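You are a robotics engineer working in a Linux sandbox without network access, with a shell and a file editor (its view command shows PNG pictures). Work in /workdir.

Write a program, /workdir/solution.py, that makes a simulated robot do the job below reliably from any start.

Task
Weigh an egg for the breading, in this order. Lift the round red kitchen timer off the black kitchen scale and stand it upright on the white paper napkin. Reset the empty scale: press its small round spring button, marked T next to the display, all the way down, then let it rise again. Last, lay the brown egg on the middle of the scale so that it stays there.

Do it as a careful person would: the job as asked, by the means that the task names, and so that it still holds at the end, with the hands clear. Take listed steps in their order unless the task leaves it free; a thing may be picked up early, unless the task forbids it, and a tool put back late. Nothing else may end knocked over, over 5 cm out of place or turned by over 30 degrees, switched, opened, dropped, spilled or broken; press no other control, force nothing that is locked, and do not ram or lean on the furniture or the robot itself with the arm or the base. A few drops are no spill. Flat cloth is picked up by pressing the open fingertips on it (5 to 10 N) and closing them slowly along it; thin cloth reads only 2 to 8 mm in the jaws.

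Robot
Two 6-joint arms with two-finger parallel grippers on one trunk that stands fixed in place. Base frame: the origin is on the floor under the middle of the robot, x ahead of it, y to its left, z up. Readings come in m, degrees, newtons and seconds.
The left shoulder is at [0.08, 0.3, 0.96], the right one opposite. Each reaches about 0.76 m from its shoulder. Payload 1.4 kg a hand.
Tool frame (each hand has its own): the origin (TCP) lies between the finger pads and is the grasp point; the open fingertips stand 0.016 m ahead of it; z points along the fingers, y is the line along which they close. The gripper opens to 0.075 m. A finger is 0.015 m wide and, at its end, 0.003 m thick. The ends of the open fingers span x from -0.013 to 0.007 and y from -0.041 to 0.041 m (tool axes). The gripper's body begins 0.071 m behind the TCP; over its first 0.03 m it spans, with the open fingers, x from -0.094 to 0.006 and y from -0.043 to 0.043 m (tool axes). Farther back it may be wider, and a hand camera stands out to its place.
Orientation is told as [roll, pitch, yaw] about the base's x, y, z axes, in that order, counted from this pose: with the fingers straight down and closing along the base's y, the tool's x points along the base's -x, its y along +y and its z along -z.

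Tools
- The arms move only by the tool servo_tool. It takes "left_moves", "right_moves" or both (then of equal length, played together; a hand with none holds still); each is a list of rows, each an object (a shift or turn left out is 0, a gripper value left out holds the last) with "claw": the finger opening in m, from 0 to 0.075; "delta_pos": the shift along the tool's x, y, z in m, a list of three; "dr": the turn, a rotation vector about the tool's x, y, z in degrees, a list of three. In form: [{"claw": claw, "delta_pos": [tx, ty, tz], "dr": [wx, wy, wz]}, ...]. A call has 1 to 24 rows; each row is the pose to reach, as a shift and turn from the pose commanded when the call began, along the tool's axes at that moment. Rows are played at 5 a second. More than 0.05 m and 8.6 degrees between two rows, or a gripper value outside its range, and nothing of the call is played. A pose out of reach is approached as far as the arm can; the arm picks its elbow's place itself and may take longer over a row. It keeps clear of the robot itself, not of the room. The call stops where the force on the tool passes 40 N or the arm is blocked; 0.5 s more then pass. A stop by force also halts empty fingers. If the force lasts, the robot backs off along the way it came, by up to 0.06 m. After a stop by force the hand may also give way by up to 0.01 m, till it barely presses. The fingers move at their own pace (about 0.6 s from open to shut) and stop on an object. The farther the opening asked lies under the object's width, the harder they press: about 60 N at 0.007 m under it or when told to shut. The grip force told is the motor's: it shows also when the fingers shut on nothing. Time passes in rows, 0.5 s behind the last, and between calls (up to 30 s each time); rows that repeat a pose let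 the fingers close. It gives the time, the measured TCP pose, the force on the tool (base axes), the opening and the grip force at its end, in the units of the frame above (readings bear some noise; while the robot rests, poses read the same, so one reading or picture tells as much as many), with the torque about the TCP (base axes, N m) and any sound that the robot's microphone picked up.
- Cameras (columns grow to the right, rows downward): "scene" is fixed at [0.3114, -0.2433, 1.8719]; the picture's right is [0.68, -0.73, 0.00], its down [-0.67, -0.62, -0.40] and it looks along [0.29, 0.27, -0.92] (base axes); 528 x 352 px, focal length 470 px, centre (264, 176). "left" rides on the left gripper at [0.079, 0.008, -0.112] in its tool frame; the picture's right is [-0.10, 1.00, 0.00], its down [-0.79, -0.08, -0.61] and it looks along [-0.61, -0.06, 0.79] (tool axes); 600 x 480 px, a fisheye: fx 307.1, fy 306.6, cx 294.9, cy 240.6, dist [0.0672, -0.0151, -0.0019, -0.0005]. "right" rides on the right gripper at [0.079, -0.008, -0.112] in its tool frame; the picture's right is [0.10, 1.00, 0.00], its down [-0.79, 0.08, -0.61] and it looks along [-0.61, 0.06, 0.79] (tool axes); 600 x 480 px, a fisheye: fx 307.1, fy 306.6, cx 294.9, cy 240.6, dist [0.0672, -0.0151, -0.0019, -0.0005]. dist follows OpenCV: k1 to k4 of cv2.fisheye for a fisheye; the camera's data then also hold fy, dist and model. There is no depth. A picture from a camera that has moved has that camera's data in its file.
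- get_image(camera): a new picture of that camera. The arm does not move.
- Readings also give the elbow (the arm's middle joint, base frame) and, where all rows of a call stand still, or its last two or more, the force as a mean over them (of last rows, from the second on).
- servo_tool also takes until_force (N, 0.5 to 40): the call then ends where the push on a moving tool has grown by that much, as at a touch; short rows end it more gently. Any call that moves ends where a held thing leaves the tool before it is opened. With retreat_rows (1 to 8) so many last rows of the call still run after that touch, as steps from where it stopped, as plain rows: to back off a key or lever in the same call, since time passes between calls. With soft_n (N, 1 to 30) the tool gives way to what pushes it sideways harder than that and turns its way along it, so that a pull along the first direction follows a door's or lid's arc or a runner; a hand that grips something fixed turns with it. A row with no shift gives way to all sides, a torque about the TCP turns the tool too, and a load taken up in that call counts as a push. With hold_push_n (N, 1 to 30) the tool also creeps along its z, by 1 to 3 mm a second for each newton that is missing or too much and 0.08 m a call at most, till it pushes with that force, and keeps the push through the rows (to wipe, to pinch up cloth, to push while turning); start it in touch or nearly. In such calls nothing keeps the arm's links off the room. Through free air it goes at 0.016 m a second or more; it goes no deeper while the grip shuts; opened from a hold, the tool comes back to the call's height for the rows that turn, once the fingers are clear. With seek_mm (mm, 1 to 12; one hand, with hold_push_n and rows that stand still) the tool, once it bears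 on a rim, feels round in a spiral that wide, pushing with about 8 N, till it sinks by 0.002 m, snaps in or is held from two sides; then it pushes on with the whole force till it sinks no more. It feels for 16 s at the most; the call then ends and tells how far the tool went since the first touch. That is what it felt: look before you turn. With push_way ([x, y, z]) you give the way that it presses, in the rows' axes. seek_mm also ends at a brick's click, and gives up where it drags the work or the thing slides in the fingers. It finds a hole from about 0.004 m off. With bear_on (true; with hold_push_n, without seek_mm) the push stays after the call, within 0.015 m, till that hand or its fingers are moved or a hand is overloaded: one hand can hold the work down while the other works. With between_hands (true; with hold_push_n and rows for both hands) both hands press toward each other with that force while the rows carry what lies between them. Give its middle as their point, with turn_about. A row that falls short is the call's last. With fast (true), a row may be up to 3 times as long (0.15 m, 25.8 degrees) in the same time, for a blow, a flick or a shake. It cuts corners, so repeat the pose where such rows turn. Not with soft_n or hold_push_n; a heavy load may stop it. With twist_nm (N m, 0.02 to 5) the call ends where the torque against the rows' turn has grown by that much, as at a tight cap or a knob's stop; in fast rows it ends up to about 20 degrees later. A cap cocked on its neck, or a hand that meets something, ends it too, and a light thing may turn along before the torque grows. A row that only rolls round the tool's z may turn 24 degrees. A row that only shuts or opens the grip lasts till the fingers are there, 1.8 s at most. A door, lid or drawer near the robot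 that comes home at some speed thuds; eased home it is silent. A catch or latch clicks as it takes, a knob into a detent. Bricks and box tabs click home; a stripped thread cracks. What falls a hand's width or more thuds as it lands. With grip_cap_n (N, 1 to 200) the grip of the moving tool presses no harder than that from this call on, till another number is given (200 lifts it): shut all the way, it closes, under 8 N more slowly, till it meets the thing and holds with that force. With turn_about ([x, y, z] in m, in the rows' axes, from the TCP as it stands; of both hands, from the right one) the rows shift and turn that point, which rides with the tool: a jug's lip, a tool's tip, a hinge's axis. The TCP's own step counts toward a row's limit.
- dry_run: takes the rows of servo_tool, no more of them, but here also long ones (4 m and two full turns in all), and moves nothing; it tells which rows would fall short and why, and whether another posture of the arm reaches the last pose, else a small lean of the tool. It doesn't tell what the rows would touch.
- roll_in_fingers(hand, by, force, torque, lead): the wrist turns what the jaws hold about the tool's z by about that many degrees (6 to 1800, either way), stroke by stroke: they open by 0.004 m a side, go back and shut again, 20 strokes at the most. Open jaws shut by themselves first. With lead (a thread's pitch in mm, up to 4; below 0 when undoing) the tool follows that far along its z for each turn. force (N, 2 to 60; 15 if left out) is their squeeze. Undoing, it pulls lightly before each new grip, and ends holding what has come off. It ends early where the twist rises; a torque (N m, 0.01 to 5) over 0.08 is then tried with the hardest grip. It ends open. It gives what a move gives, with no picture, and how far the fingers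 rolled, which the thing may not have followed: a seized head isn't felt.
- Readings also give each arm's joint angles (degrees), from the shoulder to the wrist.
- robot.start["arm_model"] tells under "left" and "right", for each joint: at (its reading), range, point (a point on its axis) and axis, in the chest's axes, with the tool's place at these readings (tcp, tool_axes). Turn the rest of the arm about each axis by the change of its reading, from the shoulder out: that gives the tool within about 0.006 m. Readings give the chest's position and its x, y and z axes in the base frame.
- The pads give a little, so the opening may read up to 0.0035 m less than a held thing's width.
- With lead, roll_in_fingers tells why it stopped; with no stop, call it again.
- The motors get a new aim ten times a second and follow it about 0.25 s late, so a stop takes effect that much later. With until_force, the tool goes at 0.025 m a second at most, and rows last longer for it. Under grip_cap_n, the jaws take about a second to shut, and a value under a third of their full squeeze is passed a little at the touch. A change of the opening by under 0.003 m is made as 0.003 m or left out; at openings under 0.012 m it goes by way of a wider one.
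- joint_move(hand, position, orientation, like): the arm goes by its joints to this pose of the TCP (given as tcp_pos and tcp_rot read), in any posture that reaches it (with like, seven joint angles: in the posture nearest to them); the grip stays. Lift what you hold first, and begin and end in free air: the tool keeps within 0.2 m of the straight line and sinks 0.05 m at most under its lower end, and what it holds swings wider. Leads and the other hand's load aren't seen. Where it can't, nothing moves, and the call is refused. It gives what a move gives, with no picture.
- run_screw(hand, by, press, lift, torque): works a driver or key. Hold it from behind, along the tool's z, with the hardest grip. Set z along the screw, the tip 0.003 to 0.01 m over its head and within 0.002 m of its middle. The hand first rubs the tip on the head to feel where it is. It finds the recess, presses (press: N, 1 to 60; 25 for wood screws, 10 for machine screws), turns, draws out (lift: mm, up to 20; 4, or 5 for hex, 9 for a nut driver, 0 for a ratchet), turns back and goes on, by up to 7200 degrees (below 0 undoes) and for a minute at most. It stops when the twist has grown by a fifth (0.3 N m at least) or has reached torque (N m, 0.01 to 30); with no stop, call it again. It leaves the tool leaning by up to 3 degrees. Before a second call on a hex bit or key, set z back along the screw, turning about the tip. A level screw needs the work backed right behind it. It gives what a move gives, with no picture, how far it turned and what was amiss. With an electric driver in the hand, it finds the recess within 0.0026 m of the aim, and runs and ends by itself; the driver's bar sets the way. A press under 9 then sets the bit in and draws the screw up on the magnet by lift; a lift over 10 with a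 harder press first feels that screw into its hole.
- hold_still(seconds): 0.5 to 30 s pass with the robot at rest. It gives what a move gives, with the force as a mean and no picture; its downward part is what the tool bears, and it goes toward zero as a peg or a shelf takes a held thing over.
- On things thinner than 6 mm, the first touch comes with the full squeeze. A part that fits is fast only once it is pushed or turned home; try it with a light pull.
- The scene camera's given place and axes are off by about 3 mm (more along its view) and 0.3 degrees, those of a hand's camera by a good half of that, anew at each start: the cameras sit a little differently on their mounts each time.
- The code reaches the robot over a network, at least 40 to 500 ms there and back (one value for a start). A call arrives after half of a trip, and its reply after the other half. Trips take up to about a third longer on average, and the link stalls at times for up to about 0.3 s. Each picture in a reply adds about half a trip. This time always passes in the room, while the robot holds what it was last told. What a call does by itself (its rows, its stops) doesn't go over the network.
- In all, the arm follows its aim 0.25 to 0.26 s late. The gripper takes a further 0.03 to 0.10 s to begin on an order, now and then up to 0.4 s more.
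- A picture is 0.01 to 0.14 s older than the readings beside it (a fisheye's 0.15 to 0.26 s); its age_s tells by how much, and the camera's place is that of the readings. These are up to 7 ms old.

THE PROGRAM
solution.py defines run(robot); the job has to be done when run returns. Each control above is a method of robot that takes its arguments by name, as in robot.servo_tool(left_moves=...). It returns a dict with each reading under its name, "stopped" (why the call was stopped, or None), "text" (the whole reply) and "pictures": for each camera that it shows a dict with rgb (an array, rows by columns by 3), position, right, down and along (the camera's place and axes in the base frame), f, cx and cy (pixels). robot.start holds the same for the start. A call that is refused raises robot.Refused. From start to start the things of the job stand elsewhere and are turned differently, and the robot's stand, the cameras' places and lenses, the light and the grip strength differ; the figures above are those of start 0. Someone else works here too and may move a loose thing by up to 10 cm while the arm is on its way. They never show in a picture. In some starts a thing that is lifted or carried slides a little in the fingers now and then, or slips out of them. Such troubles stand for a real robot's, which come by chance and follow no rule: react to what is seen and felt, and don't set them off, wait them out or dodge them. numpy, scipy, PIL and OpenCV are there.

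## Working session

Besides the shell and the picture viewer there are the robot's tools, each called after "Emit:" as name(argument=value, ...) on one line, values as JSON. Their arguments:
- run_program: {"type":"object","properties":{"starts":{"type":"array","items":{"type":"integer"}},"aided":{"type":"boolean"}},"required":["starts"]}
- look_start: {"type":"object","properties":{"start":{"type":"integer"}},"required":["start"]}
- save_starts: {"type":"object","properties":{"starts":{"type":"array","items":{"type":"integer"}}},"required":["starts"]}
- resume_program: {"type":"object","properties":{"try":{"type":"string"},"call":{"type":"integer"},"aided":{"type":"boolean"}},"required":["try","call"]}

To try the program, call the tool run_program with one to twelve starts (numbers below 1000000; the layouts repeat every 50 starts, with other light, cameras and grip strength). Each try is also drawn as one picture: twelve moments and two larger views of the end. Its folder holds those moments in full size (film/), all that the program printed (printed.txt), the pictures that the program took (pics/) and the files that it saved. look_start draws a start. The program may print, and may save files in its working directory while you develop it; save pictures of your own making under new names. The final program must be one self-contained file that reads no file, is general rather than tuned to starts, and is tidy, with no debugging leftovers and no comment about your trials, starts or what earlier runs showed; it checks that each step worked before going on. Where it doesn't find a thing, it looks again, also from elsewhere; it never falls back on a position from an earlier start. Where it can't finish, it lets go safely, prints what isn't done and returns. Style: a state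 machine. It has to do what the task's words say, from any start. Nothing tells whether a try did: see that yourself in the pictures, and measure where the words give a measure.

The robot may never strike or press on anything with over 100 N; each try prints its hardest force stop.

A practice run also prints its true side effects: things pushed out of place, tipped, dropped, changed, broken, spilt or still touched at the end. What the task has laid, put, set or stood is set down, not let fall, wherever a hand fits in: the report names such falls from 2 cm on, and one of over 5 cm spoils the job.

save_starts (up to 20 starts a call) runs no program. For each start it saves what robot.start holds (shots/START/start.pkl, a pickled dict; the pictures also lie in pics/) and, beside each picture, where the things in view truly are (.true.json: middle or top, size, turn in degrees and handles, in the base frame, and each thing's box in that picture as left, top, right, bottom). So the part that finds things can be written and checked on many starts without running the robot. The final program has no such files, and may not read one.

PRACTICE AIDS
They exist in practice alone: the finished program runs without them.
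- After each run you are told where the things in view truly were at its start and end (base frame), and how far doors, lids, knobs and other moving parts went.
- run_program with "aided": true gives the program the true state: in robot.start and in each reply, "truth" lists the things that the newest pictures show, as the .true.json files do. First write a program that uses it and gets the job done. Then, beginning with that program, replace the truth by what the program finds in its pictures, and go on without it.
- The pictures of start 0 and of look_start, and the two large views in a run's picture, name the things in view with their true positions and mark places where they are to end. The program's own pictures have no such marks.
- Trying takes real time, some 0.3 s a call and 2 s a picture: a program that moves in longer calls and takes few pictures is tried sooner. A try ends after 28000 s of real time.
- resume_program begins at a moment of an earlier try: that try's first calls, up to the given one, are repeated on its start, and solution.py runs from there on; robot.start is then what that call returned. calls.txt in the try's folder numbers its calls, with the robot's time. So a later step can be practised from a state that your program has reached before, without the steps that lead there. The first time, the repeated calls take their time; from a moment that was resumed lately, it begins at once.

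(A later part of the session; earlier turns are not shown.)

Emit:
run_program(starts=[2,4,5,7,9,12], aided=true)

```text
start 2: the program ran to its end; ended at 107 s after 66 calls; force stops 0; side effects: none; picture: runs/007_start2/film.png
truly, at the start (base frame, m): kitchen timer middle [0.66, -0.05, 0.935], turned -90.0 degrees; paper napkin middle [0.618, -0.272, 0.901], its own corners [[0.529, -0.24, 0.9], [0.61, -0.366, 0.9], [0.61, -0.366, 0.901], [0.529, -0.24, 0.901]], 54% lying open; kitchen scale tare button middle [0.554, -0.105, 0.919], slid to -0.0 (shut 0.0, open 0.002); egg middle [0.525, 0.24, 0.921], turned -162.0 degrees; kitchen scale pan top [0.658, -0.05, 0.918], turned -90.0 degrees; kitchen scale middle [0.64, -0.05, 0.909], turned -90.0 degrees; dial middle [0.66, -0.05, 0.966], turned to 0.0 degrees (shut 0.0, open 355.0)
truly, at the end (base frame, m): kitchen timer middle [0.625, -0.272, 0.918], turned -128.0 degrees; paper napkin middle [0.619, -0.29, 0.901], its own corners [[0.538, -0.242, 0.9], [0.594, -0.381, 0.9], [0.594, -0.381, 0.901], [0.538, -0.242, 0.901]], 54% lying open; kitchen scale tare button middle [0.554, -0.105, 0.919], slid to -0.0 (shut 0.0, open 0.002); egg middle [0.635, -0.023, 0.938], turned 148.0 degrees; kitchen scale pan top [0.658, -0.05, 0.918], turned -90.0 degrees; dial middle [0.625, -0.272, 0.949], turned to 0.0 degrees (shut 0.0, open 355.0)
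truly, parts that move: kitchen scale tare button slides from 0 (shut) to 2 (open) mm: -0 at the start, -0 to 2 on the way, -0 at the end; dial turns from 0 (shut) to 355 (open) degrees: 0 at the start, 0 to 0 on the way, 0 at the end
timer3 right 31.0 [ 3.2  2.4 11.8] [ 0.6 -1.8 -0.2] bend 29 0.075
timer3 right 32.2 [ 4.1 -0.1 10.5] [ 0.5 -1.9 -0.3] bend 30 0.075
tilt 48.00000000000001
claw 0 0.0613 27.1 [0.6288, -0.0012, 0.9497]
lift right 35.5 [ 5.6  2.9 -0.3] [ 0.4 -1.4 -0.1] bend 23 0.0613
lift right 36.7 [-3.9 -2.5  0.1] [-0.4  1.4  0.2] bend 22 0.0613
lift right 37.8 [ 1.9  3.  -0.2] [ 0.3 -0.5  0.2] bend 24 0.0613
       kitchen timer [0.629, -0.006, 0.936] -96.0 2
carry right 42.7 [ -2.4   1.8 -17.7] [-1.2  2.5  1.3] bend 66 0.0609
       kitchen timer [0.618, -0.268, 0.919] -115.0 2
down right 44.1 [ 1.2 -1.1  5.7] [-0.4 -0.3  0.2] bend 70 0.0609
       kitchen timer [0.622, -0.27, 0.919] -117.0 2
  low [ 6.2  0.1 12.9] 0.9329 [3.9, -0.1, 7.0]
       kitchen timer [0.628, -0.271, 0.919] -117.0 2
claw 0.075 0.0748 0.0 [0.6247, -0.2716, 0.9352]
back right 50.6 [ -6.8  -1.8 -11.1] [-0.4 -3.  -0.2] bend 92 0.0748
       kitchen timer [0.625, -0.272, 0.918] -128.0 0
away right 54.4 [-4.6  0.8  4.3] [-0.2 -0.4 -0.3] bend 42 0.0
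b0 right 57.4 [ 2.3 -2.   2.3] [ 0.  -0.7  0. ] bend 38 0.0
b2 right 60.0 [-0.1  0.3  1.3] [-0.  -0.4  0.2] bend 35 0.0
   TEXT heard: click
[ 3.3 -0.5  6.8] [5.5, 1.4, 7.8] 0.002
b4 right 64.2 [ 0.9  0.1 -2.3] [-0.2 -0.2  0.4] bend 34 0.0
park right 68.6 [-1.9  2.4  4.8] [-0.1 -0.1 -0.2] bend 78 0.0
TOO FAR
egg0 left 72.8 [ 0.8  0.3 -0.7] [0.1 0.  0.2] bend 50 0.075
egg1 left 76.6 [-0.5 -0.7 -0.9] [ 0.1  0.  -0.2] bend 98 0.066
egg2 left 79.0 [-0.3  0.8 -2. ] [0.  0.3 0.2] bend 104 0.066
egg3 left 81.5 [0.  0.2 0.5] [-0.2 -0.1 -0. ] bend 99 0.066
egg tilt 54.0 off 1.9999999999999774
       egg [0.525, 0.24, 0.921] -162.0 0
claw 0 0.0418 4.8 [0.5275, 0.2398, 0.9254]
       egg [0.523, 0.241, 0.921] -163.0 7
lift left 86.5 [ 0.5 -1.2 -0.3] [-0.1 -0.3 -0.3] bend 95 0.0418
       egg [0.521, 0.241, 0.949] -163.0 6
carry left 90.9 [0.2 1.6 2. ] [-0.2  0.3  0.2] bend 47 0.0418
       egg [0.6, -0.004, 0.95] 148.0 7
carry left 93.3 [0.8 0.3 1.3] [-0.2 -0.2  0.1] bend 20 0.0418
       egg [0.635, -0.025, 0.945] 148.0 7
  low [ 1.2 -0.2  5.2] 0.9472 [7.9, -4.3, 2.8]
       egg [0.635, -0.025, 0.939] 148.0 6
claw 0.047799999999999995 0.0479 0.0 [0.6367, -0.0379, 0.9464]
       egg [0.635, -0.023, 0.938] 148.0 12
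claw 0.07 0.0699 0.1 [0.6367, -0.0376, 0.9463]
       egg [0.635, -0.023, 0.938] 148.0 12
back left 100.1 [ 0.5  0.3 -5.7] [0.5 0.7 0.2] bend 46 0.0699
       egg [0.635, -0.023, 0.938] 148.0 12
park left 106.0 [-1.2  0.2  1.8] [ 0.1 -0.2 -0.4] bend 78 0.0699

start 4: the program ran to its end; ended at 92 s after 68 calls; force stops 0; side effects: none; picture: runs/007_start4/film.png
truly, at the start (base frame, m): kitchen timer middle [0.56, 0.05, 0.935], turned -90.0 degrees; paper napkin middle [0.518, -0.172, 0.901], its own corners [[0.429, -0.14, 0.9], [0.51, -0.266, 0.9], [0.51, -0.266, 0.901], [0.429, -0.14, 0.901]], 54% lying open; kitchen scale tare button middle [0.454, -0.005, 0.919], slid to -0.0 (shut 0.0, open 0.002); egg middle [0.43, 0.337, 0.921], turned 176.0 degrees; kitchen scale pan top [0.558, 0.05, 0.918], turned -90.0 degrees; dial middle [0.56, 0.05, 0.966], turned to 0.0 degrees (shut 0.0, open 355.0); kitchen scale middle [0.54, 0.05, 0.909], turned -90.0 degrees; small ramekin middle [0.645, 0.525, 0.923], turned -90.0 degrees; rectangular dish middle [0.722, 0.303, 0.934], turned -90.0 degrees; tongs middle [0.639, -0.562, 0.915], turned -92.0 degrees; fork middle [0.69, 0.445, 0.911], turned -4.0 degrees
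truly, at the end (base frame, m): kitchen timer middle [0.52, -0.18, 0.918], turned -119.0 degrees; paper napkin middle [0.519, -0.177, 0.901], its own corners [[0.431, -0.143, 0.9], [0.51, -0.271, 0.9], [0.51, -0.271, 0.901], [0.431, -0.143, 0.901]], 54% lying open; kitchen scale tare button middle [0.454, -0.005, 0.919], slid to -0.0 (shut 0.0, open 0.002); egg middle [0.556, 0.059, 0.938], turned 153.0 degrees; kitchen scale pan top [0.558, 0.05, 0.918], turned -90.0 degrees; dial middle [0.52, -0.18, 0.949], turned to 1.0 degrees (shut 0.0, open 355.0); tongs middle [0.639, -0.562, 0.915], turned -92.0 degrees; small ramekin middle [0.645, 0.525, 0.923], turned -90.0 degrees
truly, parts that move: kitchen scale tare button slides from 0 (shut) to 2 (open) mm: -0 at the start, -0 to 2 on the way, -0 at the end; dial turns from 0 (shut) to 355 (open) degrees: 0 at the start, 0 to 2.1 on the way, 1 at the end
21 0.0615
lift right 29.0 [0.7 0.3 2.2] [-0.1  0.2  0.2] bend 17 0.0615
       kitchen timer [0.5, 0.034, 0.946] -94.0 1
carry right 32.5 [-1.6 -1.2 -7.1] [-0.7  0.5  0.3] bend 64 0.0615
       kitchen timer [0.518, -0.175, 0.939] -117.0 1
down right 33.7 [-1.6 -1.2 -4.9] [-0.1  0.5  0.1] bend 68 0.0615
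       kitchen timer [0.518, -0.175, 0.919] -117.0 1
  low [ 0.2 -0.5  3.5] 0.9235 [0.5, 0.2, 5.6]
       kitchen timer [0.52, -0.175, 0.918] -117.0 0
claw 0.075 0.075 0.1 [0.5197, -0.1705, 0.9238]
back right 38.6 [ 0.3  0.4 -2.4] [-0.3  0.2  0. ] bend 85 0.075
       kitchen timer [0.52, -0.18, 0.918] -119.0 0
away right 40.9 [-1.  -0.4  0.9] [-0.1 -0.   0.4] bend 71 0.0303
b0 right 43.9 [-0.4  1.1 -1.6] [0.  0.5 0.2] bend 39 0.0
b2 right 46.1 [ 2.2 -0.5  1.4] [ 0.  -0.5 -0.1] bend 37 0.0
b2 right 47.1 [-3.8 -0.9 -6.4] [-0.7  1.1 -0. ] bend 38 0.0
b2 right 47.9 [ 1.  -1.7 -3.9] [-0.4  0.2 -0.2] bend 37 0.0
   TEXT heard: click
[2.  2.2 2.6] [5.2, 3.2, 7.1] 0.002
b4 right 51.9 [-0.4 -1.6  4.7] [ 0.1 -0.2 -0.3] bend 36 0.0
park right 56.4 [ 1.7  3.1 -2.1] [0.2 0.4 0.7] bend 79 0.0
egg0 left 59.3 [ 1.1 -2.7 -4. ] [-0.5  0.4 -0.3] bend 79 0.075
egg1 left 61.5 [0.1 0.3 1.4] [ 0.2 -0.1  0.1] bend 97 0.066
egg2 left 63.8 [-0.5 -0.7 -0.9] [ 0.   0.2 -0.1] bend 104 0.066
egg3 left 66.0 [ 0.   0.2 -0.8] [-0.3  0.1  0.2] bend 99 0.066
egg tilt 29.999999999999996 off -0.9999999999999887
       egg [0.43, 0.337, 0.921] 176.0 0
claw 0 0.0423 7.1 [0.4324, 0.3379, 0.9226]
       egg [0.43, 0.338, 0.921] 176.0 0
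lift left 71.5 [-1.6  0.6  1.5] [-0.  -0.2  0.2] bend 93 0.0423
       egg [0.426, 0.337, 0.954] 175.0 0
carry left 75.7 [2.4 1.9 1.4] [-0.  -0.2  0.4] bend 47 0.0423
       egg [0.524, 0.075, 0.953] 154.0 1
carry left 77.7 [-0.9 -2.   3.8] [-0.1 -0.3 -0.3] bend 22 0.0423
carry left 78.8 [ 0.8  0.5 -3.7] [ 0.   0.2 -0. ] bend 23 0.0423
carry left 79.8 [-2.3 -0.8  0.9] [ 0.2  0.2 -0.2] bend 22 0.0423
       egg [0.555, 0.055, 0.948] 153.0 1
  low [-0.6  1.1  1.1] 0.9431 [6.9, -3.0, 3.1]
       egg [0.555, 0.055, 0.939] 153.0 1
  low [-0.5 -1.9  4.6] 0.9426 [10.0, -4.0, 7.5]
       egg [0.557, 0.054, 0.939] 153.0 1
claw 0.048299999999999996 0.0483 0.0 [0.5578, 0.0486, 0.9431]
       egg [0.555, 0.058, 0.938] 153.0 11
claw 0.07 0.0702 0.1 [0.5577, 0.0484, 0.943]
       egg [0.556, 0.059, 0.938] 153.0 12
back left 87.4 [-0.7  0.7 -2.7] [0.  0.2 0.1] bend 45 0.0702
       egg [0.556, 0.059, 0.938] 153.0 12
park left 92.0 [-1.6 -0.  -2.6] [ 0.1  0.2 -0.5] bend 79 0.0702

start 5: the program ran to its end; ended at 92 s after 61 calls; force stops 0; side effects: none; picture: runs/007_start5/film.png
truly, at the start (base frame, m): kitchen timer middle [0.56, 0.05, 0.935], turned -90.0 degrees; paper napkin middle [0.518, -0.172, 0.901], its own corners [[0.429, -0.14, 0.9], [0.51, -0.266, 0.9], [0.51, -0.266, 0.901], [0.429, -0.14, 0.901]], 54% lying open; kitchen scale tare button middle [0.454, -0.005, 0.919], slid to -0.0 (shut 0.0, open 0.002); egg middle [0.499, 0.35, 0.921], turned -33.0 degrees; kitchen scale pan top [0.558, 0.05, 0.918], turned -90.0 degrees; dial middle [0.56, 0.05, 0.966], turned to 0.0 degrees (shut 0.0, open 355.0); kitchen scale middle [0.54, 0.05, 0.909], turned -90.0 degrees; small ramekin middle [0.645, 0.525, 0.923], turned -90.0 degrees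; rectangular dish middle [0.722, 0.303, 0.934], turned -90.0 degrees; tongs middle [0.639, -0.562, 0.915], turned -92.0 degrees; fork middle [0.69, 0.445, 0.911], turned -4.0 degrees
truly, at the end (base frame, m): kitchen timer middle [0.52, -0.175, 0.918], turned -108.0 degrees; paper napkin middle [0.521, -0.175, 0.901], its own corners [[0.431, -0.146, 0.9], [0.517, -0.269, 0.9], [0.517, -0.269, 0.901], [0.431, -0.146, 0.901]], 54% lying open; kitchen scale tare button middle [0.454, -0.005, 0.919], slid to -0.0 (shut 0.0, open 0.002); egg middle [0.563, 0.064, 0.937], turned -26.0 degrees; kitchen scale pan top [0.558, 0.05, 0.918], turned -90.0 degrees; small ramekin middle [0.645, 0.525, 0.923], turned -90.0 degrees; dial middle [0.52, -0.175, 0.949], turned to 0.2 degrees (shut 0.0, open 355.0); tongs middle [0.639, -0.562, 0.915], turned -92.0 degrees
truly, parts that move: kitchen scale tare button slides from 0 (shut) to 2 (open) mm: -0 at the start, -0 to 2 on the way, -0 at the end; dial turns from 0 (shut) to 355 (open) degrees: 0 at the start, 0 to 0.2 on the way, 0.2 at the end
.2 -0.1] bend 25 0.0749
tilt 41.0
claw 0 0.0616 26.5 [0.5612, 0.0506, 0.9405]
lift right 24.7 [-0.7  0.6 -1.9] [ 0. -0.  0.] bend 20 0.0616
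       kitchen timer [0.561, 0.049, 0.946] -90.0 0
carry right 28.5 [0.2 0.4 3.2] [ 0.3 -0.4  0.2] bend 83 0.0616
       kitchen timer [0.519, -0.17, 0.954] -109.0 1
down right 30.6 [-0.7  1.1  2.2] [ 0.1 -0.2  0.1] bend 86 0.0616
       kitchen timer [0.519, -0.171, 0.931] -109.0 0
  low [-1.3 -0.6 -0.7] 0.9193 [-0.4, 0.8, 4.0]
       kitchen timer [0.518, -0.171, 0.918] -109.0 0
  low [-0.8  0.   3.2] 0.9192 [1.5, 0.4, 4.5]
       kitchen timer [0.519, -0.171, 0.918] -109.0 0
claw 0.075 0.0749 0.1 [0.5173, -0.1706, 0.9201]
back right 37.3 [-0.8  0.2  1.2] [ 0.  -0.1 -0.1] bend 102 0.0749
       kitchen timer [0.52, -0.175, 0.918] -108.0 0
away right 40.3 [-0.3 -0.2 -0.5] [0.3 0.3 0.1] bend 71 0.0148
b0 right 43.4 [ 0.  -0.5  0.9] [ 0.  -0.2 -0.1] bend 40 0.0
b2 right 45.8 [1.  1.2 2. ] [ 0.3 -0.3  0.1] bend 37 0.0
b2 right 46.7 [-0.2 -0.7 -0.4] [-0.3  0.1 -0.2] bend 39 0.0
   TEXT heard: click
[-1.3 -2.   0.5] [3.0, 2.2, 5.9] 0.002
b4 right 51.2 [ 0.6 -0.  -0.1] [ 0.  -0.   0.2] bend 36 0.0
park right 55.7 [-1.7 -0.6  0.3] [-0.2  0.2 -0.7] bend 79 0.0
egg0 left 59.0 [ 2.4 -0.9 -0.6] [-0.2 -0.2 -0. ] bend 60 0.0749
egg1 left 62.3 [-1.1 -0.  -1.8] [-0.3  0.3 -0.1] bend 70 0.0659
egg2 left 64.5 [-1.   0.   0.2] [0.1 0.1 0.1] bend 78 0.0659
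egg3 left 67.0 [-0.2  0.8  1.7] [ 0.2 -0.1  0.3] bend 74 0.0659
egg tilt 29.999999999999996 off -2.0000000000000027
       egg [0.499, 0.35, 0.921] -33.0 0
claw 0 0.041 11.4 [0.5024, 0.3514, 0.9247]
       egg [0.499, 0.35, 0.921] -33.0 0
lift left 71.8 [ 0.1  0.6 -0.1] [-0.2 -0.2 -0. ] bend 67 0.041
       egg [0.496, 0.348, 0.95] -33.0 1
carry left 76.4 [-0.4 -1.1  1.6] [ 0.   0.1 -0.2] bend 47 0.041
       egg [0.52, 0.076, 0.95] -25.0 3
carry left 78.6 [-1.1  2.5 -3. ] [0.3 0.4 0.2] bend 23 0.041
carry left 79.6 [ 0.4 -1.1  2.9] [-0.3 -0.3 -0.1] bend 22 0.041
carry left 80.6 [2.6 1.2 1.9] [-0.1 -0.4  0.2] bend 22 0.041
       egg [0.555, 0.059, 0.946] -25.0 3
  low [ 0.3 -0.5  4.5] 0.9465 [7.0, -2.8, 3.9]
       egg [0.555, 0.06, 0.939] -25.0 3
claw 0.047 0.0472 0.1 [0.5581, 0.0494, 0.946]
       egg [0.559, 0.06, 0.938] -22.0 12
claw 0.07 0.0698 0.2 [0.5586, 0.0504, 0.9464]
       egg [0.563, 0.064, 0.937] -26.0 25
back left 86.8 [-2.5  0.5 -3.9] [0.2 0.9 0.1] bend 44 0.0702
       egg [0.563, 0.064, 0.937] -26.0 25
park left 91.7 [-1.4 -1.5  1.1] [ 0.1  0.2 -0.7] bend 79 0.0702

start 7: the program ran to its end; ended at 86 s after 65 calls; force stops 0; side effects: none; picture: runs/007_start7/film.png
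truly, at the start (base frame, m): kitchen timer middle [0.61, 0.05, 0.935], turned -90.0 degrees; paper napkin middle [0.568, -0.172, 0.901], its own corners [[0.479, -0.14, 0.9], [0.56, -0.266, 0.9], [0.56, -0.266, 0.901], [0.479, -0.14, 0.901]], 54% lying open; kitchen scale tare button middle [0.504, -0.005, 0.919], slid to -0.0 (shut 0.0, open 0.002); egg middle [0.604, 0.202, 0.921], turned -32.0 degrees; kitchen scale pan top [0.608, 0.05, 0.918], turned -90.0 degrees; kitchen scale middle [0.59, 0.05, 0.909], turned -90.0 degrees; dial middle [0.61, 0.05, 0.966], turned to 0.0 degrees (shut 0.0, open 355.0); teaspoon middle [0.725, -0.38, 0.907], turned -2.0 degrees
truly, at the end (base frame, m): kitchen timer middle [0.572, -0.165, 0.918], turned -93.0 degrees; paper napkin middle [0.568, -0.172, 0.901], its own corners [[0.479, -0.14, 0.9], [0.56, -0.266, 0.9], [0.56, -0.266, 0.901], [0.479, -0.14, 0.901]], 54% lying open; kitchen scale tare button middle [0.504, -0.005, 0.919], slid to -0.0 (shut 0.0, open 0.002); egg middle [0.62, 0.051, 0.937], turned -32.0 degrees; kitchen scale pan top [0.608, 0.05, 0.918], turned -90.0 degrees
truly, parts that move: kitchen scale tare button slides from 0 (shut) to 2 (open) mm: -0 at the start, -0 to 1.8 on the way, -0 at the end; dial turns from 0 (shut) to 355 (open) degrees: 0 at the start, 0 to 0.3 on the way, 0.3 at the end
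ight 27.0 [-0.5 -0.6 -3.4] [-0.2  0.4 -0.1] bend 23 0.0616
lift right 27.9 [-1.3  1.7  3.9] [ 0.  -0.1  0.5] bend 22 0.0616
lift right 28.6 [-0.7 -1.4 -4.6] [-0.1  0.4 -0.1] bend 24 0.0616
       kitchen timer [0.608, 0.062, 0.942] -78.0 1
carry right 32.2 [ 0.1  0.7 -0.2] [-0.3  0.3  0.5] bend 82 0.0614
       kitchen timer [0.57, -0.165, 0.947] -92.0 1
down right 33.8 [-0.2  0.1 -0.5] [-0.1  0.1 -0.3] bend 86 0.0614
       kitchen timer [0.57, -0.166, 0.924] -93.0 1
  low [-0.5  0.1  2.8] 0.9228 [-1.0, -0.1, 2.9]
       kitchen timer [0.57, -0.165, 0.919] -93.0 1
  low [2.4 0.4 6.7] 0.9227 [0.9, 0.4, 3.6]
       kitchen timer [0.573, -0.165, 0.919] -93.0 2
claw 0.075 0.075 0.0 [0.5691, -0.1713, 0.9201]
back right 39.1 [-0.6 -0.1 -1.3] [-0.  -0.1  0.1] bend 102 0.075
       kitchen timer [0.572, -0.165, 0.918] -93.0 0
away right 42.4 [ 0.1  0.8 -0.3] [ 0.1 -0.1 -0.1] bend 56 0.0
b0 right 45.0 [-1.4  0.   1.6] [-0.1  0.1  0. ] bend 36 0.0
b2 right 47.0 [ 0.7 -0.   1.3] [0.3 0.1 0.1] bend 33 0.0
   TEXT heard: click
[ 1.4  2.9 -6.4] [-1.8, -1.8, 2.4] 0.0018
b4 right 50.5 [ 1.8  0.  -0.8] [ 0.1 -0.3 -0.1] bend 32 0.0
park right 55.1 [-2.1  2.   2.3] [-0.1  0.2  0.3] bend 78 0.0
egg0 left 59.3 [2.1 1.3 1.1] [ 0.1 -0.5  0. ] bend 32 0.075
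egg1 left 61.6 [-1.5 -0.9 -1.8] [0.  0.5 0.1] bend 59 0.066
egg2 left 63.4 [-1.6 -1.8 -2.8] [-0.2 -0.  -0.3] bend 66 0.066
egg2 left 64.2 [-1.4  0.1  0.1] [-0.1  0.4  0.1] bend 65 0.066
egg3 left 66.2 [0.1 0.6 1.2] [ 0.1 -0.   0.2] bend 56 0.066
egg tilt 40.0 off 2.0000000000000027
       egg [0.604, 0.202, 0.921] -32.0 0
claw 0 0.0421 6.8 [0.6056, 0.202, 0.9245]
       egg [0.609, 0.202, 0.92] -33.0 14
lift left 70.4 [ 0.9 -0.1 -1.1] [-0.   0.1 -0.1] bend 49 0.0421
       egg [0.608, 0.202, 0.948] -34.0 14
carry left 72.9 [-0.   0.3  0.8] [-0.  -0.1 -0.3] bend 48 0.0421
       egg [0.576, 0.068, 0.95] -28.0 14
carry left 74.7 [-0.5  0.1  1.1] [-0.  -0.1 -0.1] bend 23 0.0421
       egg [0.612, 0.052, 0.947] -28.0 14
  low [ 1.2 -0.6  1.9] 0.9439 [8.3, -3.3, 2.5]
       egg [0.614, 0.051, 0.938] -29.0 15
  low [ 5.1 -0.6  5.3] 0.9433 [8.2, -4.1, 6.0]
       egg [0.617, 0.049, 0.938] -29.0 16
claw 0.0479 0.0478 0.1 [0.6134, 0.049, 0.9438]
       egg [0.62, 0.051, 0.937] -32.0 24
claw 0.07 0.0699 0.0 [0.6129, 0.0495, 0.9408]
       egg [0.62, 0.051, 0.937] -32.0 25
back left 81.6 [ 0.3  0.2 -3.1] [ 0.1  0.3 -0.1] bend 45 0.0699
       egg [0.62, 0.051, 0.937] -32.0 25
park left 86.2 [-2.2 -0.5 -1.1] [0.1 0.2 0.2] bend 79 0.0699

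start 9: the program ran to its end; ended at 113 s after 60 calls; force stops 0; side effects: none; picture: runs/007_start9/film.png
truly, at the start (base frame, m): kitchen timer middle [0.56, 0.1, 0.935], turned -90.0 degrees; paper napkin middle [0.518, -0.122, 0.901], its own corners [[0.429, -0.09, 0.9], [0.51, -0.216, 0.9], [0.51, -0.216, 0.901], [0.429, -0.09, 0.901]], 54% lying open; kitchen scale tare button middle [0.454, 0.045, 0.919], slid to -0.0 (shut 0.0, open 0.002); egg middle [0.507, 0.39, 0.921], turned 20.0 degrees; kitchen scale pan top [0.558, 0.1, 0.918], turned -90.0 degrees; dial middle [0.56, 0.1, 0.966], turned to 0.0 degrees (shut 0.0, open 355.0); kitchen scale middle [0.54, 0.1, 0.909], turned -90.0 degrees; tongs middle [0.639, -0.512, 0.915], turned -92.0 degrees; rectangular dish middle [0.722, 0.353, 0.934], turned -90.0 degrees; small ramekin middle [0.645, 0.575, 0.923], turned -90.0 degrees
truly, at the end (base frame, m): kitchen timer middle [0.521, -0.12, 0.918], turned -109.0 degrees; paper napkin middle [0.517, -0.122, 0.901], its own corners [[0.429, -0.088, 0.9], [0.508, -0.216, 0.9], [0.508, -0.216, 0.901], [0.429, -0.088, 0.901]], 54% lying open; kitchen scale tare button middle [0.454, 0.045, 0.919], slid to -0.0 (shut 0.0, open 0.002); egg middle [0.561, 0.109, 0.938], turned -20.0 degrees; kitchen scale pan top [0.558, 0.1, 0.918], turned -90.0 degrees; tongs middle [0.639, -0.512, 0.915], turned -92.0 degrees; small ramekin middle [0.645, 0.575, 0.923], turned -90.0 degrees
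truly, parts that move: kitchen scale tare button slides from 0 (shut) to 2 (open) mm: -0 at the start, -0 to 2 on the way, -0 at the end; dial turns from 0 (shut) to 355 (open) degrees: 0 at the start, 0 to 0.6 on the way, 0 at the end
] bend 57 0.0751
timer3 right 25.7 [-0.1  0.3  2.2] [ 0.1 -0.  -0.1] bend 26 0.0751
tilt 48.00000000000001
claw 0 0.0622 26.7 [0.5604, 0.1002, 0.9422]
lift right 30.4 [ 0.3  0.6 -5.3] [-0.4  0.5  0. ] bend 20 0.0622
lift right 32.0 [ 1.1  1.4 -2.6] [-0. -0.  0.] bend 21 0.0622
lift right 33.4 [-0.8  0.8  3.7] [-0. -0.  0.] bend 20 0.0622
       kitchen timer [0.557, 0.102, 0.949] -90.0 0
carry right 38.1 [ 0.4  1.6 -5. ] [0.1 0.4 0.3] bend 88 0.0622
       kitchen timer [0.517, -0.118, 0.942] -108.0 1
down right 40.3 [ 0.3 -1.1 -0.4] [-0.   0.1 -0.1] bend 91 0.0622
       kitchen timer [0.517, -0.121, 0.925] -108.0 1
  low [1.4 1.2 2.8] 0.9228 [1.4, -0.5, 4.0]
       kitchen timer [0.52, -0.121, 0.918] -108.0 1
  low [4.1 0.6 6.4] 0.9224 [-1.4, 0.6, 4.9]
       kitchen timer [0.522, -0.12, 0.919] -108.0 1
claw 0.075 0.0751 0.0 [0.5194, -0.1219, 0.9158]
back right 48.2 [ 0.   0.8 -1.7] [-0.1  0.2 -0. ] bend 107 0.0751
       kitchen timer [0.521, -0.12, 0.918] -109.0 0
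away right 52.2 [-1.6  0.3 -1.1] [0.1 0.2 0.1] bend 67 0.0111
b0 right 56.0 [-2.6  0.5  1.8] [ 0.1 -0.2 -0.2] bend 36 0.0
b2 right 59.3 [0.8 0.5 0.1] [-0.  -0.4  0.1] bend 33 0.0
   TEXT heard: click
[ 2.8  2.8 -2.7] [7.6, 6.5, 6.0] 0.002
b4 right 65.3 [ 0.5 -0.7  3.7] [ 0.4 -0.3  0. ] bend 32 0.0
park right 70.6 [ 0.3  0.7 -1.6] [-0.4  0.1 -0.2] bend 79 0.0
egg0 left 74.6 [0.  2.4 0.1] [ 0.3 -0.3  0.4] bend 55 0.0751
egg1 left 77.7 [-0.2  0.6 -1. ] [-0.3  0.4  0. ] bend 71 0.0659
egg2 left 80.7 [-0.  -0.8 -0.8] [ 0.2  0.1 -0.2] bend 78 0.0659
egg3 left 83.8 [ 2.3 -0.8  1.6] [ 0.2 -0.3 -0.6] bend 70 0.0659
egg tilt 26.0 off 0.0
       egg [0.507, 0.39, 0.921] 20.0 0
claw 0 0.0414 6.9 [0.5108, 0.3897, 0.9246]
       egg [0.512, 0.388, 0.92] 22.0 11
lift left 90.4 [-1.1  0.2  0.1] [ 0.1 -0.1  0.1] bend 64 0.0414
       egg [0.507, 0.388, 0.95] 22.0 12
carry left 95.4 [0.9 0.5 1.5] [-0.  -0.3  0.1] bend 48 0.0411
       egg [0.525, 0.124, 0.95] -19.0 15
carry left 98.3 [ 0.4 -0.1 -0.4] [0.2 0.  0.1] bend 23 0.0411
       egg [0.558, 0.111, 0.939] -19.0 16
  low [1.9 0.3 5.3] 0.9473 [9.4, -5.5, 6.1]
       egg [0.561, 0.108, 0.939] -20.0 14
claw 0.047099999999999996 0.0474 0.1 [0.56, 0.1004, 0.9471]
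       egg [0.561, 0.109, 0.938] -20.0 12
claw 0.07 0.0703 0.1 [0.5594, 0.1009, 0.9476]
       egg [0.561, 0.109, 0.938] -20.0 12
back left 106.5 [-1.3 -0.4 -3.3] [ 0.2  0.8 -0.2] bend 43 0.0703
       egg [0.561, 0.109, 0.938] -20.0 12
park left 112.0 [-3.  -1.7 -1.2] [-0.   0.2  0.2] bend 79 0.0703

start 12: the program ran to its end; ended at 103 s after 63 calls; force stops 0; side effects: none; picture: runs/007_start12/film.png
truly, at the start (base frame, m): kitchen timer middle [0.61, 0.0, 0.935], turned -90.0 degrees; paper napkin middle [0.568, -0.222, 0.901], its own corners [[0.479, -0.19, 0.9], [0.56, -0.316, 0.9], [0.56, -0.316, 0.901], [0.479, -0.19, 0.901]], 54% lying open; kitchen scale tare button middle [0.504, -0.055, 0.919], slid to -0.0 (shut 0.0, open 0.002); egg middle [0.439, 0.26, 0.921], turned -94.0 degrees; kitchen scale pan top [0.608, 0.0, 0.918], turned -90.0 degrees; kitchen scale middle [0.59, 0.0, 0.909], turned -90.0 degrees; small ramekin middle [0.695, 0.475, 0.923], turned -90.0 degrees; dial middle [0.61, 0.0, 0.966], turned to 0.0 degrees (shut 0.0, open 355.0)
truly, at the end (base frame, m): kitchen timer middle [0.569, -0.221, 0.918], turned -110.0 degrees; paper napkin middle [0.572, -0.22, 0.901], its own corners [[0.485, -0.184, 0.9], [0.561, -0.314, 0.9], [0.561, -0.314, 0.901], [0.485, -0.184, 0.901]], 54% lying open; kitchen scale tare button middle [0.504, -0.055, 0.919], slid to -0.0 (shut 0.0, open 0.002); egg middle [0.605, -0.002, 0.937], turned 174.0 degrees; kitchen scale pan top [0.608, 0.0, 0.918], turned -90.0 degrees; dial middle [0.569, -0.221, 0.949], turned to 0.0 degrees (shut 0.0, open 355.0)
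truly, parts that move: kitchen scale tare button slides from 0 (shut) to 2 (open) mm: -0 at the start, -0 to 2 on the way, -0 at the end; dial turns from 0 (shut) to 355 (open) degrees: 0 at the start, 0 to 0 on the way, 0 at the end
0. ] bend 27 0.0751
timer3 right 27.0 [-0.4  2.3  1.8] [ 0.2 -0.4  0.3] bend 28 0.0751
tilt 45.0
claw 0 0.0611 26.1 [0.6094, 0.0026, 0.941]
lift right 31.0 [ 0.6 -0.9  2. ] [ 0.1 -0.6 -0.2] bend 23 0.0611
       kitchen timer [0.609, 0.0, 0.948] -90.0 0
carry right 34.9 [ 0.6 -0.6  0.7] [0.2 0.3 0.3] bend 76 0.0611
       kitchen timer [0.567, -0.221, 0.949] -109.0 1
down right 37.1 [-1.4  0.3  0.5] [-0.1  0.3  0.1] bend 80 0.0611
       kitchen timer [0.566, -0.222, 0.927] -110.0 1
  low [-0.4 -1.7  1.5] 0.9215 [-4.4, -0.6, 2.5]
       kitchen timer [0.567, -0.223, 0.918] -110.0 0
  low [1.9 1.3 5.9] 0.9219 [1.7, -0.9, 3.0]
       kitchen timer [0.569, -0.222, 0.918] -110.0 1
claw 0.075 0.0747 0.0 [0.5702, -0.222, 0.9226]
back right 44.4 [-0.9 -1.2  0. ] [-0.1 -0.   0. ] bend 97 0.0751
       kitchen timer [0.569, -0.221, 0.918] -110.0 0
away right 47.6 [ 0.7 -0.   0. ] [-0.2  0.1 -0.2] bend 59 0.0163
b0 right 50.7 [-0.5  0.9  1.1] [ 0.1 -0.3  0.2] bend 37 0.0
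b2 right 53.2 [ 0.9 -0.3  0.7] [ 0.2 -0.2  0. ] bend 34 0.0
   TEXT heard: click
[1.6 2.  0.8] [4.9, 3.0, 6.8] 0.002
b4 right 57.7 [ 0.9 -0.8  6.5] [ 0.2 -0.8  0. ] bend 32 0.0
park right 62.3 [0.4 1.2 1.6] [ 0.  -0.1 -0.2] bend 78 0.0
egg0 left 66.2 [ 1.9 -0.9 -0. ] [-0.5 -0.   0. ] bend 76 0.0751
egg1 left 70.8 [-0.9  0.1 -1.5] [ 0.1  0.3 -0.2] bend 77 0.0659
egg2 left 73.1 [-0.2  0.2  1.1] [-0.  -0.2 -0.3] bend 85 0.0659
egg3 left 75.7 [0.2 0.3 1.1] [ 0.1 -0.3  0.2] bend 89 0.0659
egg tilt 45.0 off -26.00000000000001
       egg [0.439, 0.26, 0.921] -94.0 0
claw 0 0.0451 6.6 [0.4391, 0.2604, 0.9239]
       egg [0.438, 0.261, 0.921] -94.0 0
lift left 80.9 [-1.   1.1  1.2] [-0.  -0.1  0. ] bend 82 0.0451
       egg [0.437, 0.261, 0.952] -94.0 0
carry left 86.1 [1.3 1.  2.3] [ 0.1 -0.2  0.2] bend 49 0.0451
       egg [0.576, 0.025, 0.945] 178.0 4
carry left 88.4 [2.3 0.4 3.1] [-0.  -0.3  0. ] bend 23 0.0451
carry left 89.4 [ 2.3 -0.5  2.1] [-0.4 -0.7 -0.1] bend 25 0.0451
carry left 90.6 [-0.2  1.   0.8] [0.2 0.1 0.3] bend 24 0.0451
       egg [0.608, 0.006, 0.94] 178.0 3
  low [ 3.1 -1.3 10.7] 0.9527 [8.0, -3.8, 4.3]
       egg [0.612, 0.004, 0.939] 178.0 1
claw 0.0511 0.0514 0.0 [0.6084, -0.0004, 0.9484]
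       egg [0.608, 0.002, 0.938] 177.0 13
claw 0.07 0.0703 0.0 [0.6079, 0.0007, 0.9498]
       egg [0.605, -0.002, 0.937] 174.0 25
back left 97.4 [-2.7  2.  -7.3] [0.4 1.2 0.1] bend 47 0.0703
       egg [0.605, -0.002, 0.937] 174.0 25
park left 102.7 [-1.3  0.2  0.1] [ 0.3  0.5 -0.3] bend 78 0.0703
```

```bash
cd /workdir; ls; ls dev dev/parts runs; cat dev/parts/head0.py; cat dev/parts/motion.py
```

```text
dev
pics
runs
shots
solution.py
start0
dev:
base.py
cam.py
kin.py
mont.py
parts
t1.py
t2.py
t3.py
t4.py
t5.py

dev/parts:
collect.py
head0.py
motion.py

runs:
002_start1
003_start0
004_start0
005_start0
005_start3
006_start1
006_start3
007_start12
007_start2
007_start4
007_start5
007_start7
007_start9
import cv2, pickle
import numpy as np
from numpy.linalg import norm
from scipy.spatial.transform import Rotation
UP = np.array([0.0, 0.0, 1.0])
FINGERS_DOWN = np.diag([-1.0, 1.0, -1.0])
# ---------------------------------------------------------------------------------------------------- arms

class Trouble(Exception):
    """A step did not go as planned."""


def turn(axis, angle):
    return Rotation.from_euler(axis, angle).as_matrix()


def level(heading):
    return np.array([np.cos(heading), np.sin(heading), 0.0])


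def attitude(heading, tilt):
    """Tool axes with the fingers leaning forward by tilt along heading, closing level."""
    return turn('z', heading) @ turn('y', -tilt) @ FINGERS_DOWN


def wrap(angle, period=2 * np.pi):
    return (angle + period / 2) % period - period / 2


class Link:
    """Passes calls on to the robot and keeps the newest readings."""

    def __init__(self, robot):
        self.robot = robot
        self.readings = robot.start

    def call(self, control, **args):
        reply = getattr(self.robot, control)(**args)
        if 'left_tcp_pos' in reply:
            self.readings = reply
        return reply


class Arm:
    """One arm in the frame of its own readings: kinematics, and moves that lead each joint by its friction lag."""

    LAG = np.radians([0.17, 0.68, 0.52, 0.40, 0.33, 0.29])
    STIFFNESS = np.array([80.0, 80.0, 80.0, 10.0, 10.0, 10.0])

    def __init__(self, link, side):
        self.link, self.side = link, side
        model = link.robot.start['arm_model'][side]
        chest = np.array(link.robot.start['chest position'])
        point, roll_axis = np.array(model['point']) + chest, np.array(model['axis'][6])
        wrist = point[6] + roll_axis * ((point[5] - point[6]) @ roll_axis)
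        self.base = np.r_[point[0][:2], point[1][2]]
        self.offset = norm(point[1] - self.base)
        self.upper, self.fore, self.short = norm(point[3] - point[1]), norm(point[4] - point[3]), norm(wrist - point[4])
        self.wrist_to_tcp = np.array(model['tool_axes']) @ (np.array(model['tcp']) + chest - wrist)
        self.aim = self.joints(*self.read_pose())
        self.load = 0.0

    def read(self, name):
        return self.link.readings[f'{self.side}_{name}']

    def read_pose(self):
        axes = Rotation.from_euler('xyz', self.read('tcp_rot'), degrees=True).as_matrix() @ FINGERS_DOWN
        return np.array(self.read('tcp_pos'), float), axes

    def bearing(self, point):
        return np.arctan2(point[1] - self.base[1], point[0] - self.base[0])

    def distance(self, point):
        return norm(point[:2] - self.base[:2])

    def joints(self, pos, axes):
        """Swing, shoulder, elbow bend, wrist pitch, wrist yaw and roll for a pose; out of reach, the bend is 0."""
        wrist = pos - axes @ self.wrist_to_tcp
        swing = self.bearing(wrist)
        pitch, yaw, roll = Rotation.from_matrix(turn('z', -swing) @ axes @ FINGERS_DOWN).as_euler('YXZ')
        out = self.distance(wrist) - self.offset + self.short * np.sin(pitch)
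        up = wrist[2] - self.base[2] + self.short * np.cos(pitch)
        cosine = (out ** 2 + up ** 2 - self.upper ** 2 - self.fore ** 2) / (2 * self.upper * self.fore)
        bend = np.arccos(np.clip(cosine, -1, 1))
        shoulder = np.arctan2(out, up) - np.arctan2(self.fore * np.sin(bend), self.upper + self.fore * np.cos(bend))
        return np.array([swing, shoulder, bend, np.pi + pitch - shoulder - bend, yaw, roll])

    def pose_at(self, joints):
        swing, yaw, roll = joints[[0, 4, 5]]
        leans, lengths = np.cumsum(joints[1:4]), np.array([self.upper, self.fore, self.short])
        wrist = self.base + level(swing) * (self.offset + lengths @ np.sin(leans)) + UP * (lengths @ np.cos(leans))
        axes = turn('z', swing) @ turn('YXZ', [leans[2] - np.pi, yaw, roll]) @ FINGERS_DOWN
        return wrist + axes @ self.wrist_to_tcp, axes

    def reaches(self, pos, axes, least_bend=20):
        _, _, bend, pitch, yaw, roll = np.degrees(self.joints(pos, axes))
        return least_bend <= bend < 150 and -68 < pitch < 97 and abs(yaw) < 75 and abs(roll) < 100

    def least_tilt(self, pos, least_bend=20):
        """The smallest forward lean of the fingers with which the arm gets to pos."""
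        for tilt in np.radians(np.arange(0, 75, 1.0)):
            if self.reaches(pos, attitude(self.bearing(pos), tilt), least_bend):
                break
        return tilt

    def sag(self, joints):
        """How far each joint must be led to bear the load in the hand."""
        height = self.pose_at(joints)[0][2]
        lever = np.array([self.pose_at(joints + 1e-4 * unit)[0][2] - height for unit in np.eye(6)]) / 1e-4
        return self.load * lever / self.STIFFNESS

    def aims_along(self, path):
        """Aims that make the joints follow a path that begins where they are."""
        lag = np.clip(self.aim - path[0] - self.sag(path[0]), -self.LAG, self.LAG)
        aims = []
        for before, joints in zip(path, path[1:]):
            share = np.minimum(1, np.abs(joints - before) / (0.15 * self.LAG))
            lag = lag + share * (np.sign(joints - before) * self.LAG - lag)
            aims.append(joints + lag + self.sag(joints))
            aims[-1][2] = max(aims[-1][2], np.radians(4))
        return aims

    def path(self, pos, axes, step, straight=True):
        """Joint angles on the way to a pose, along a line or joint by joint, easing in and out."""
        start, start_axes = self.read_pose()
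        first, last = self.joints(start, start_axes), self.joints(pos, axes)
        spin = Rotation.from_matrix(axes @ start_axes.T).as_rotvec()
        count = int(np.ceil(max(norm(pos - start) / step, norm(spin) / np.radians(5), np.abs(last - first).max() / 0.12, 1)))
        shares = np.linspace(0, 1, count + 1)
        if count > 2:
            shares = np.r_[0, 0.4 / count, shares[1:-1], 1 - 0.3 / count, 1]
        if not straight:
            return [first + share * (last - first) for share in shares]
        return [self.joints(start + share * (pos - start), Rotation.from_rotvec(share * spin).as_matrix() @ start_axes)
                for share in shares]

    def play(self, aims, claw=None, **options):
        """Sends joint aims as tool rows and returns the replies' text."""
        text = ''
        for first in range(0, len(aims), 24):
            origin, origin_axes = self.pose_at(self.aim)
            rows = []
            for aim in aims[first:first + 24]:
                pos, axes = self.pose_at(aim)
                rows.append({'delta_pos': ((pos - origin) @ origin_axes).tolist(),
                             'dr': Rotation.from_matrix(origin_axes.T @ axes).as_rotvec(degrees=True).tolist()})
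                if claw is not None:
                    rows[-1]['claw'] = float(claw)
            reply = self.link.call('servo_tool', **{f'{self.side}_moves': rows}, **options)
            self.aim, text = aim, text + reply['text']
            if reply['stopped']:
                self.aim = self.joints(*self.read_pose())
                raise Trouble(f'the {self.side} arm was stopped: {reply["stopped"]}')
        return text

    def move(self, pos, axes, step=0.025, straight=True, **options):
        """A move through free air. Lag that friction cannot explain corrects the belief about the aim."""
        path = self.path(pos, axes, step, straight)
        self.play(self.aims_along(path), **options)
        joints = self.joints(*self.read_pose())
        lag, travel = self.aim - joints - self.sag(joints), path[-1] - path[-2]
        moved = np.abs(joints - path[0]) > self.LAG
        likely = np.clip(lag, -1.6 * self.LAG, 1.6 * self.LAG)
        likely += np.where(moved, 0.35 * (np.sign(travel) * self.LAG - likely), 0)
        self.aim = self.aim + likely - lag

    def push(self, pos, axes, rows=2):
        """Aims at a pose that may lie beyond a surface; the soft joints turn the excess into a light force."""
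        path = self.path(pos, axes, step=1.0)
        goal, start = self.aims_along([path[0], path[-1]])[-1], self.aim
        return self.play([start + (goal - start) * share for share in np.linspace(0, 1, rows + 1)[1:]])
```

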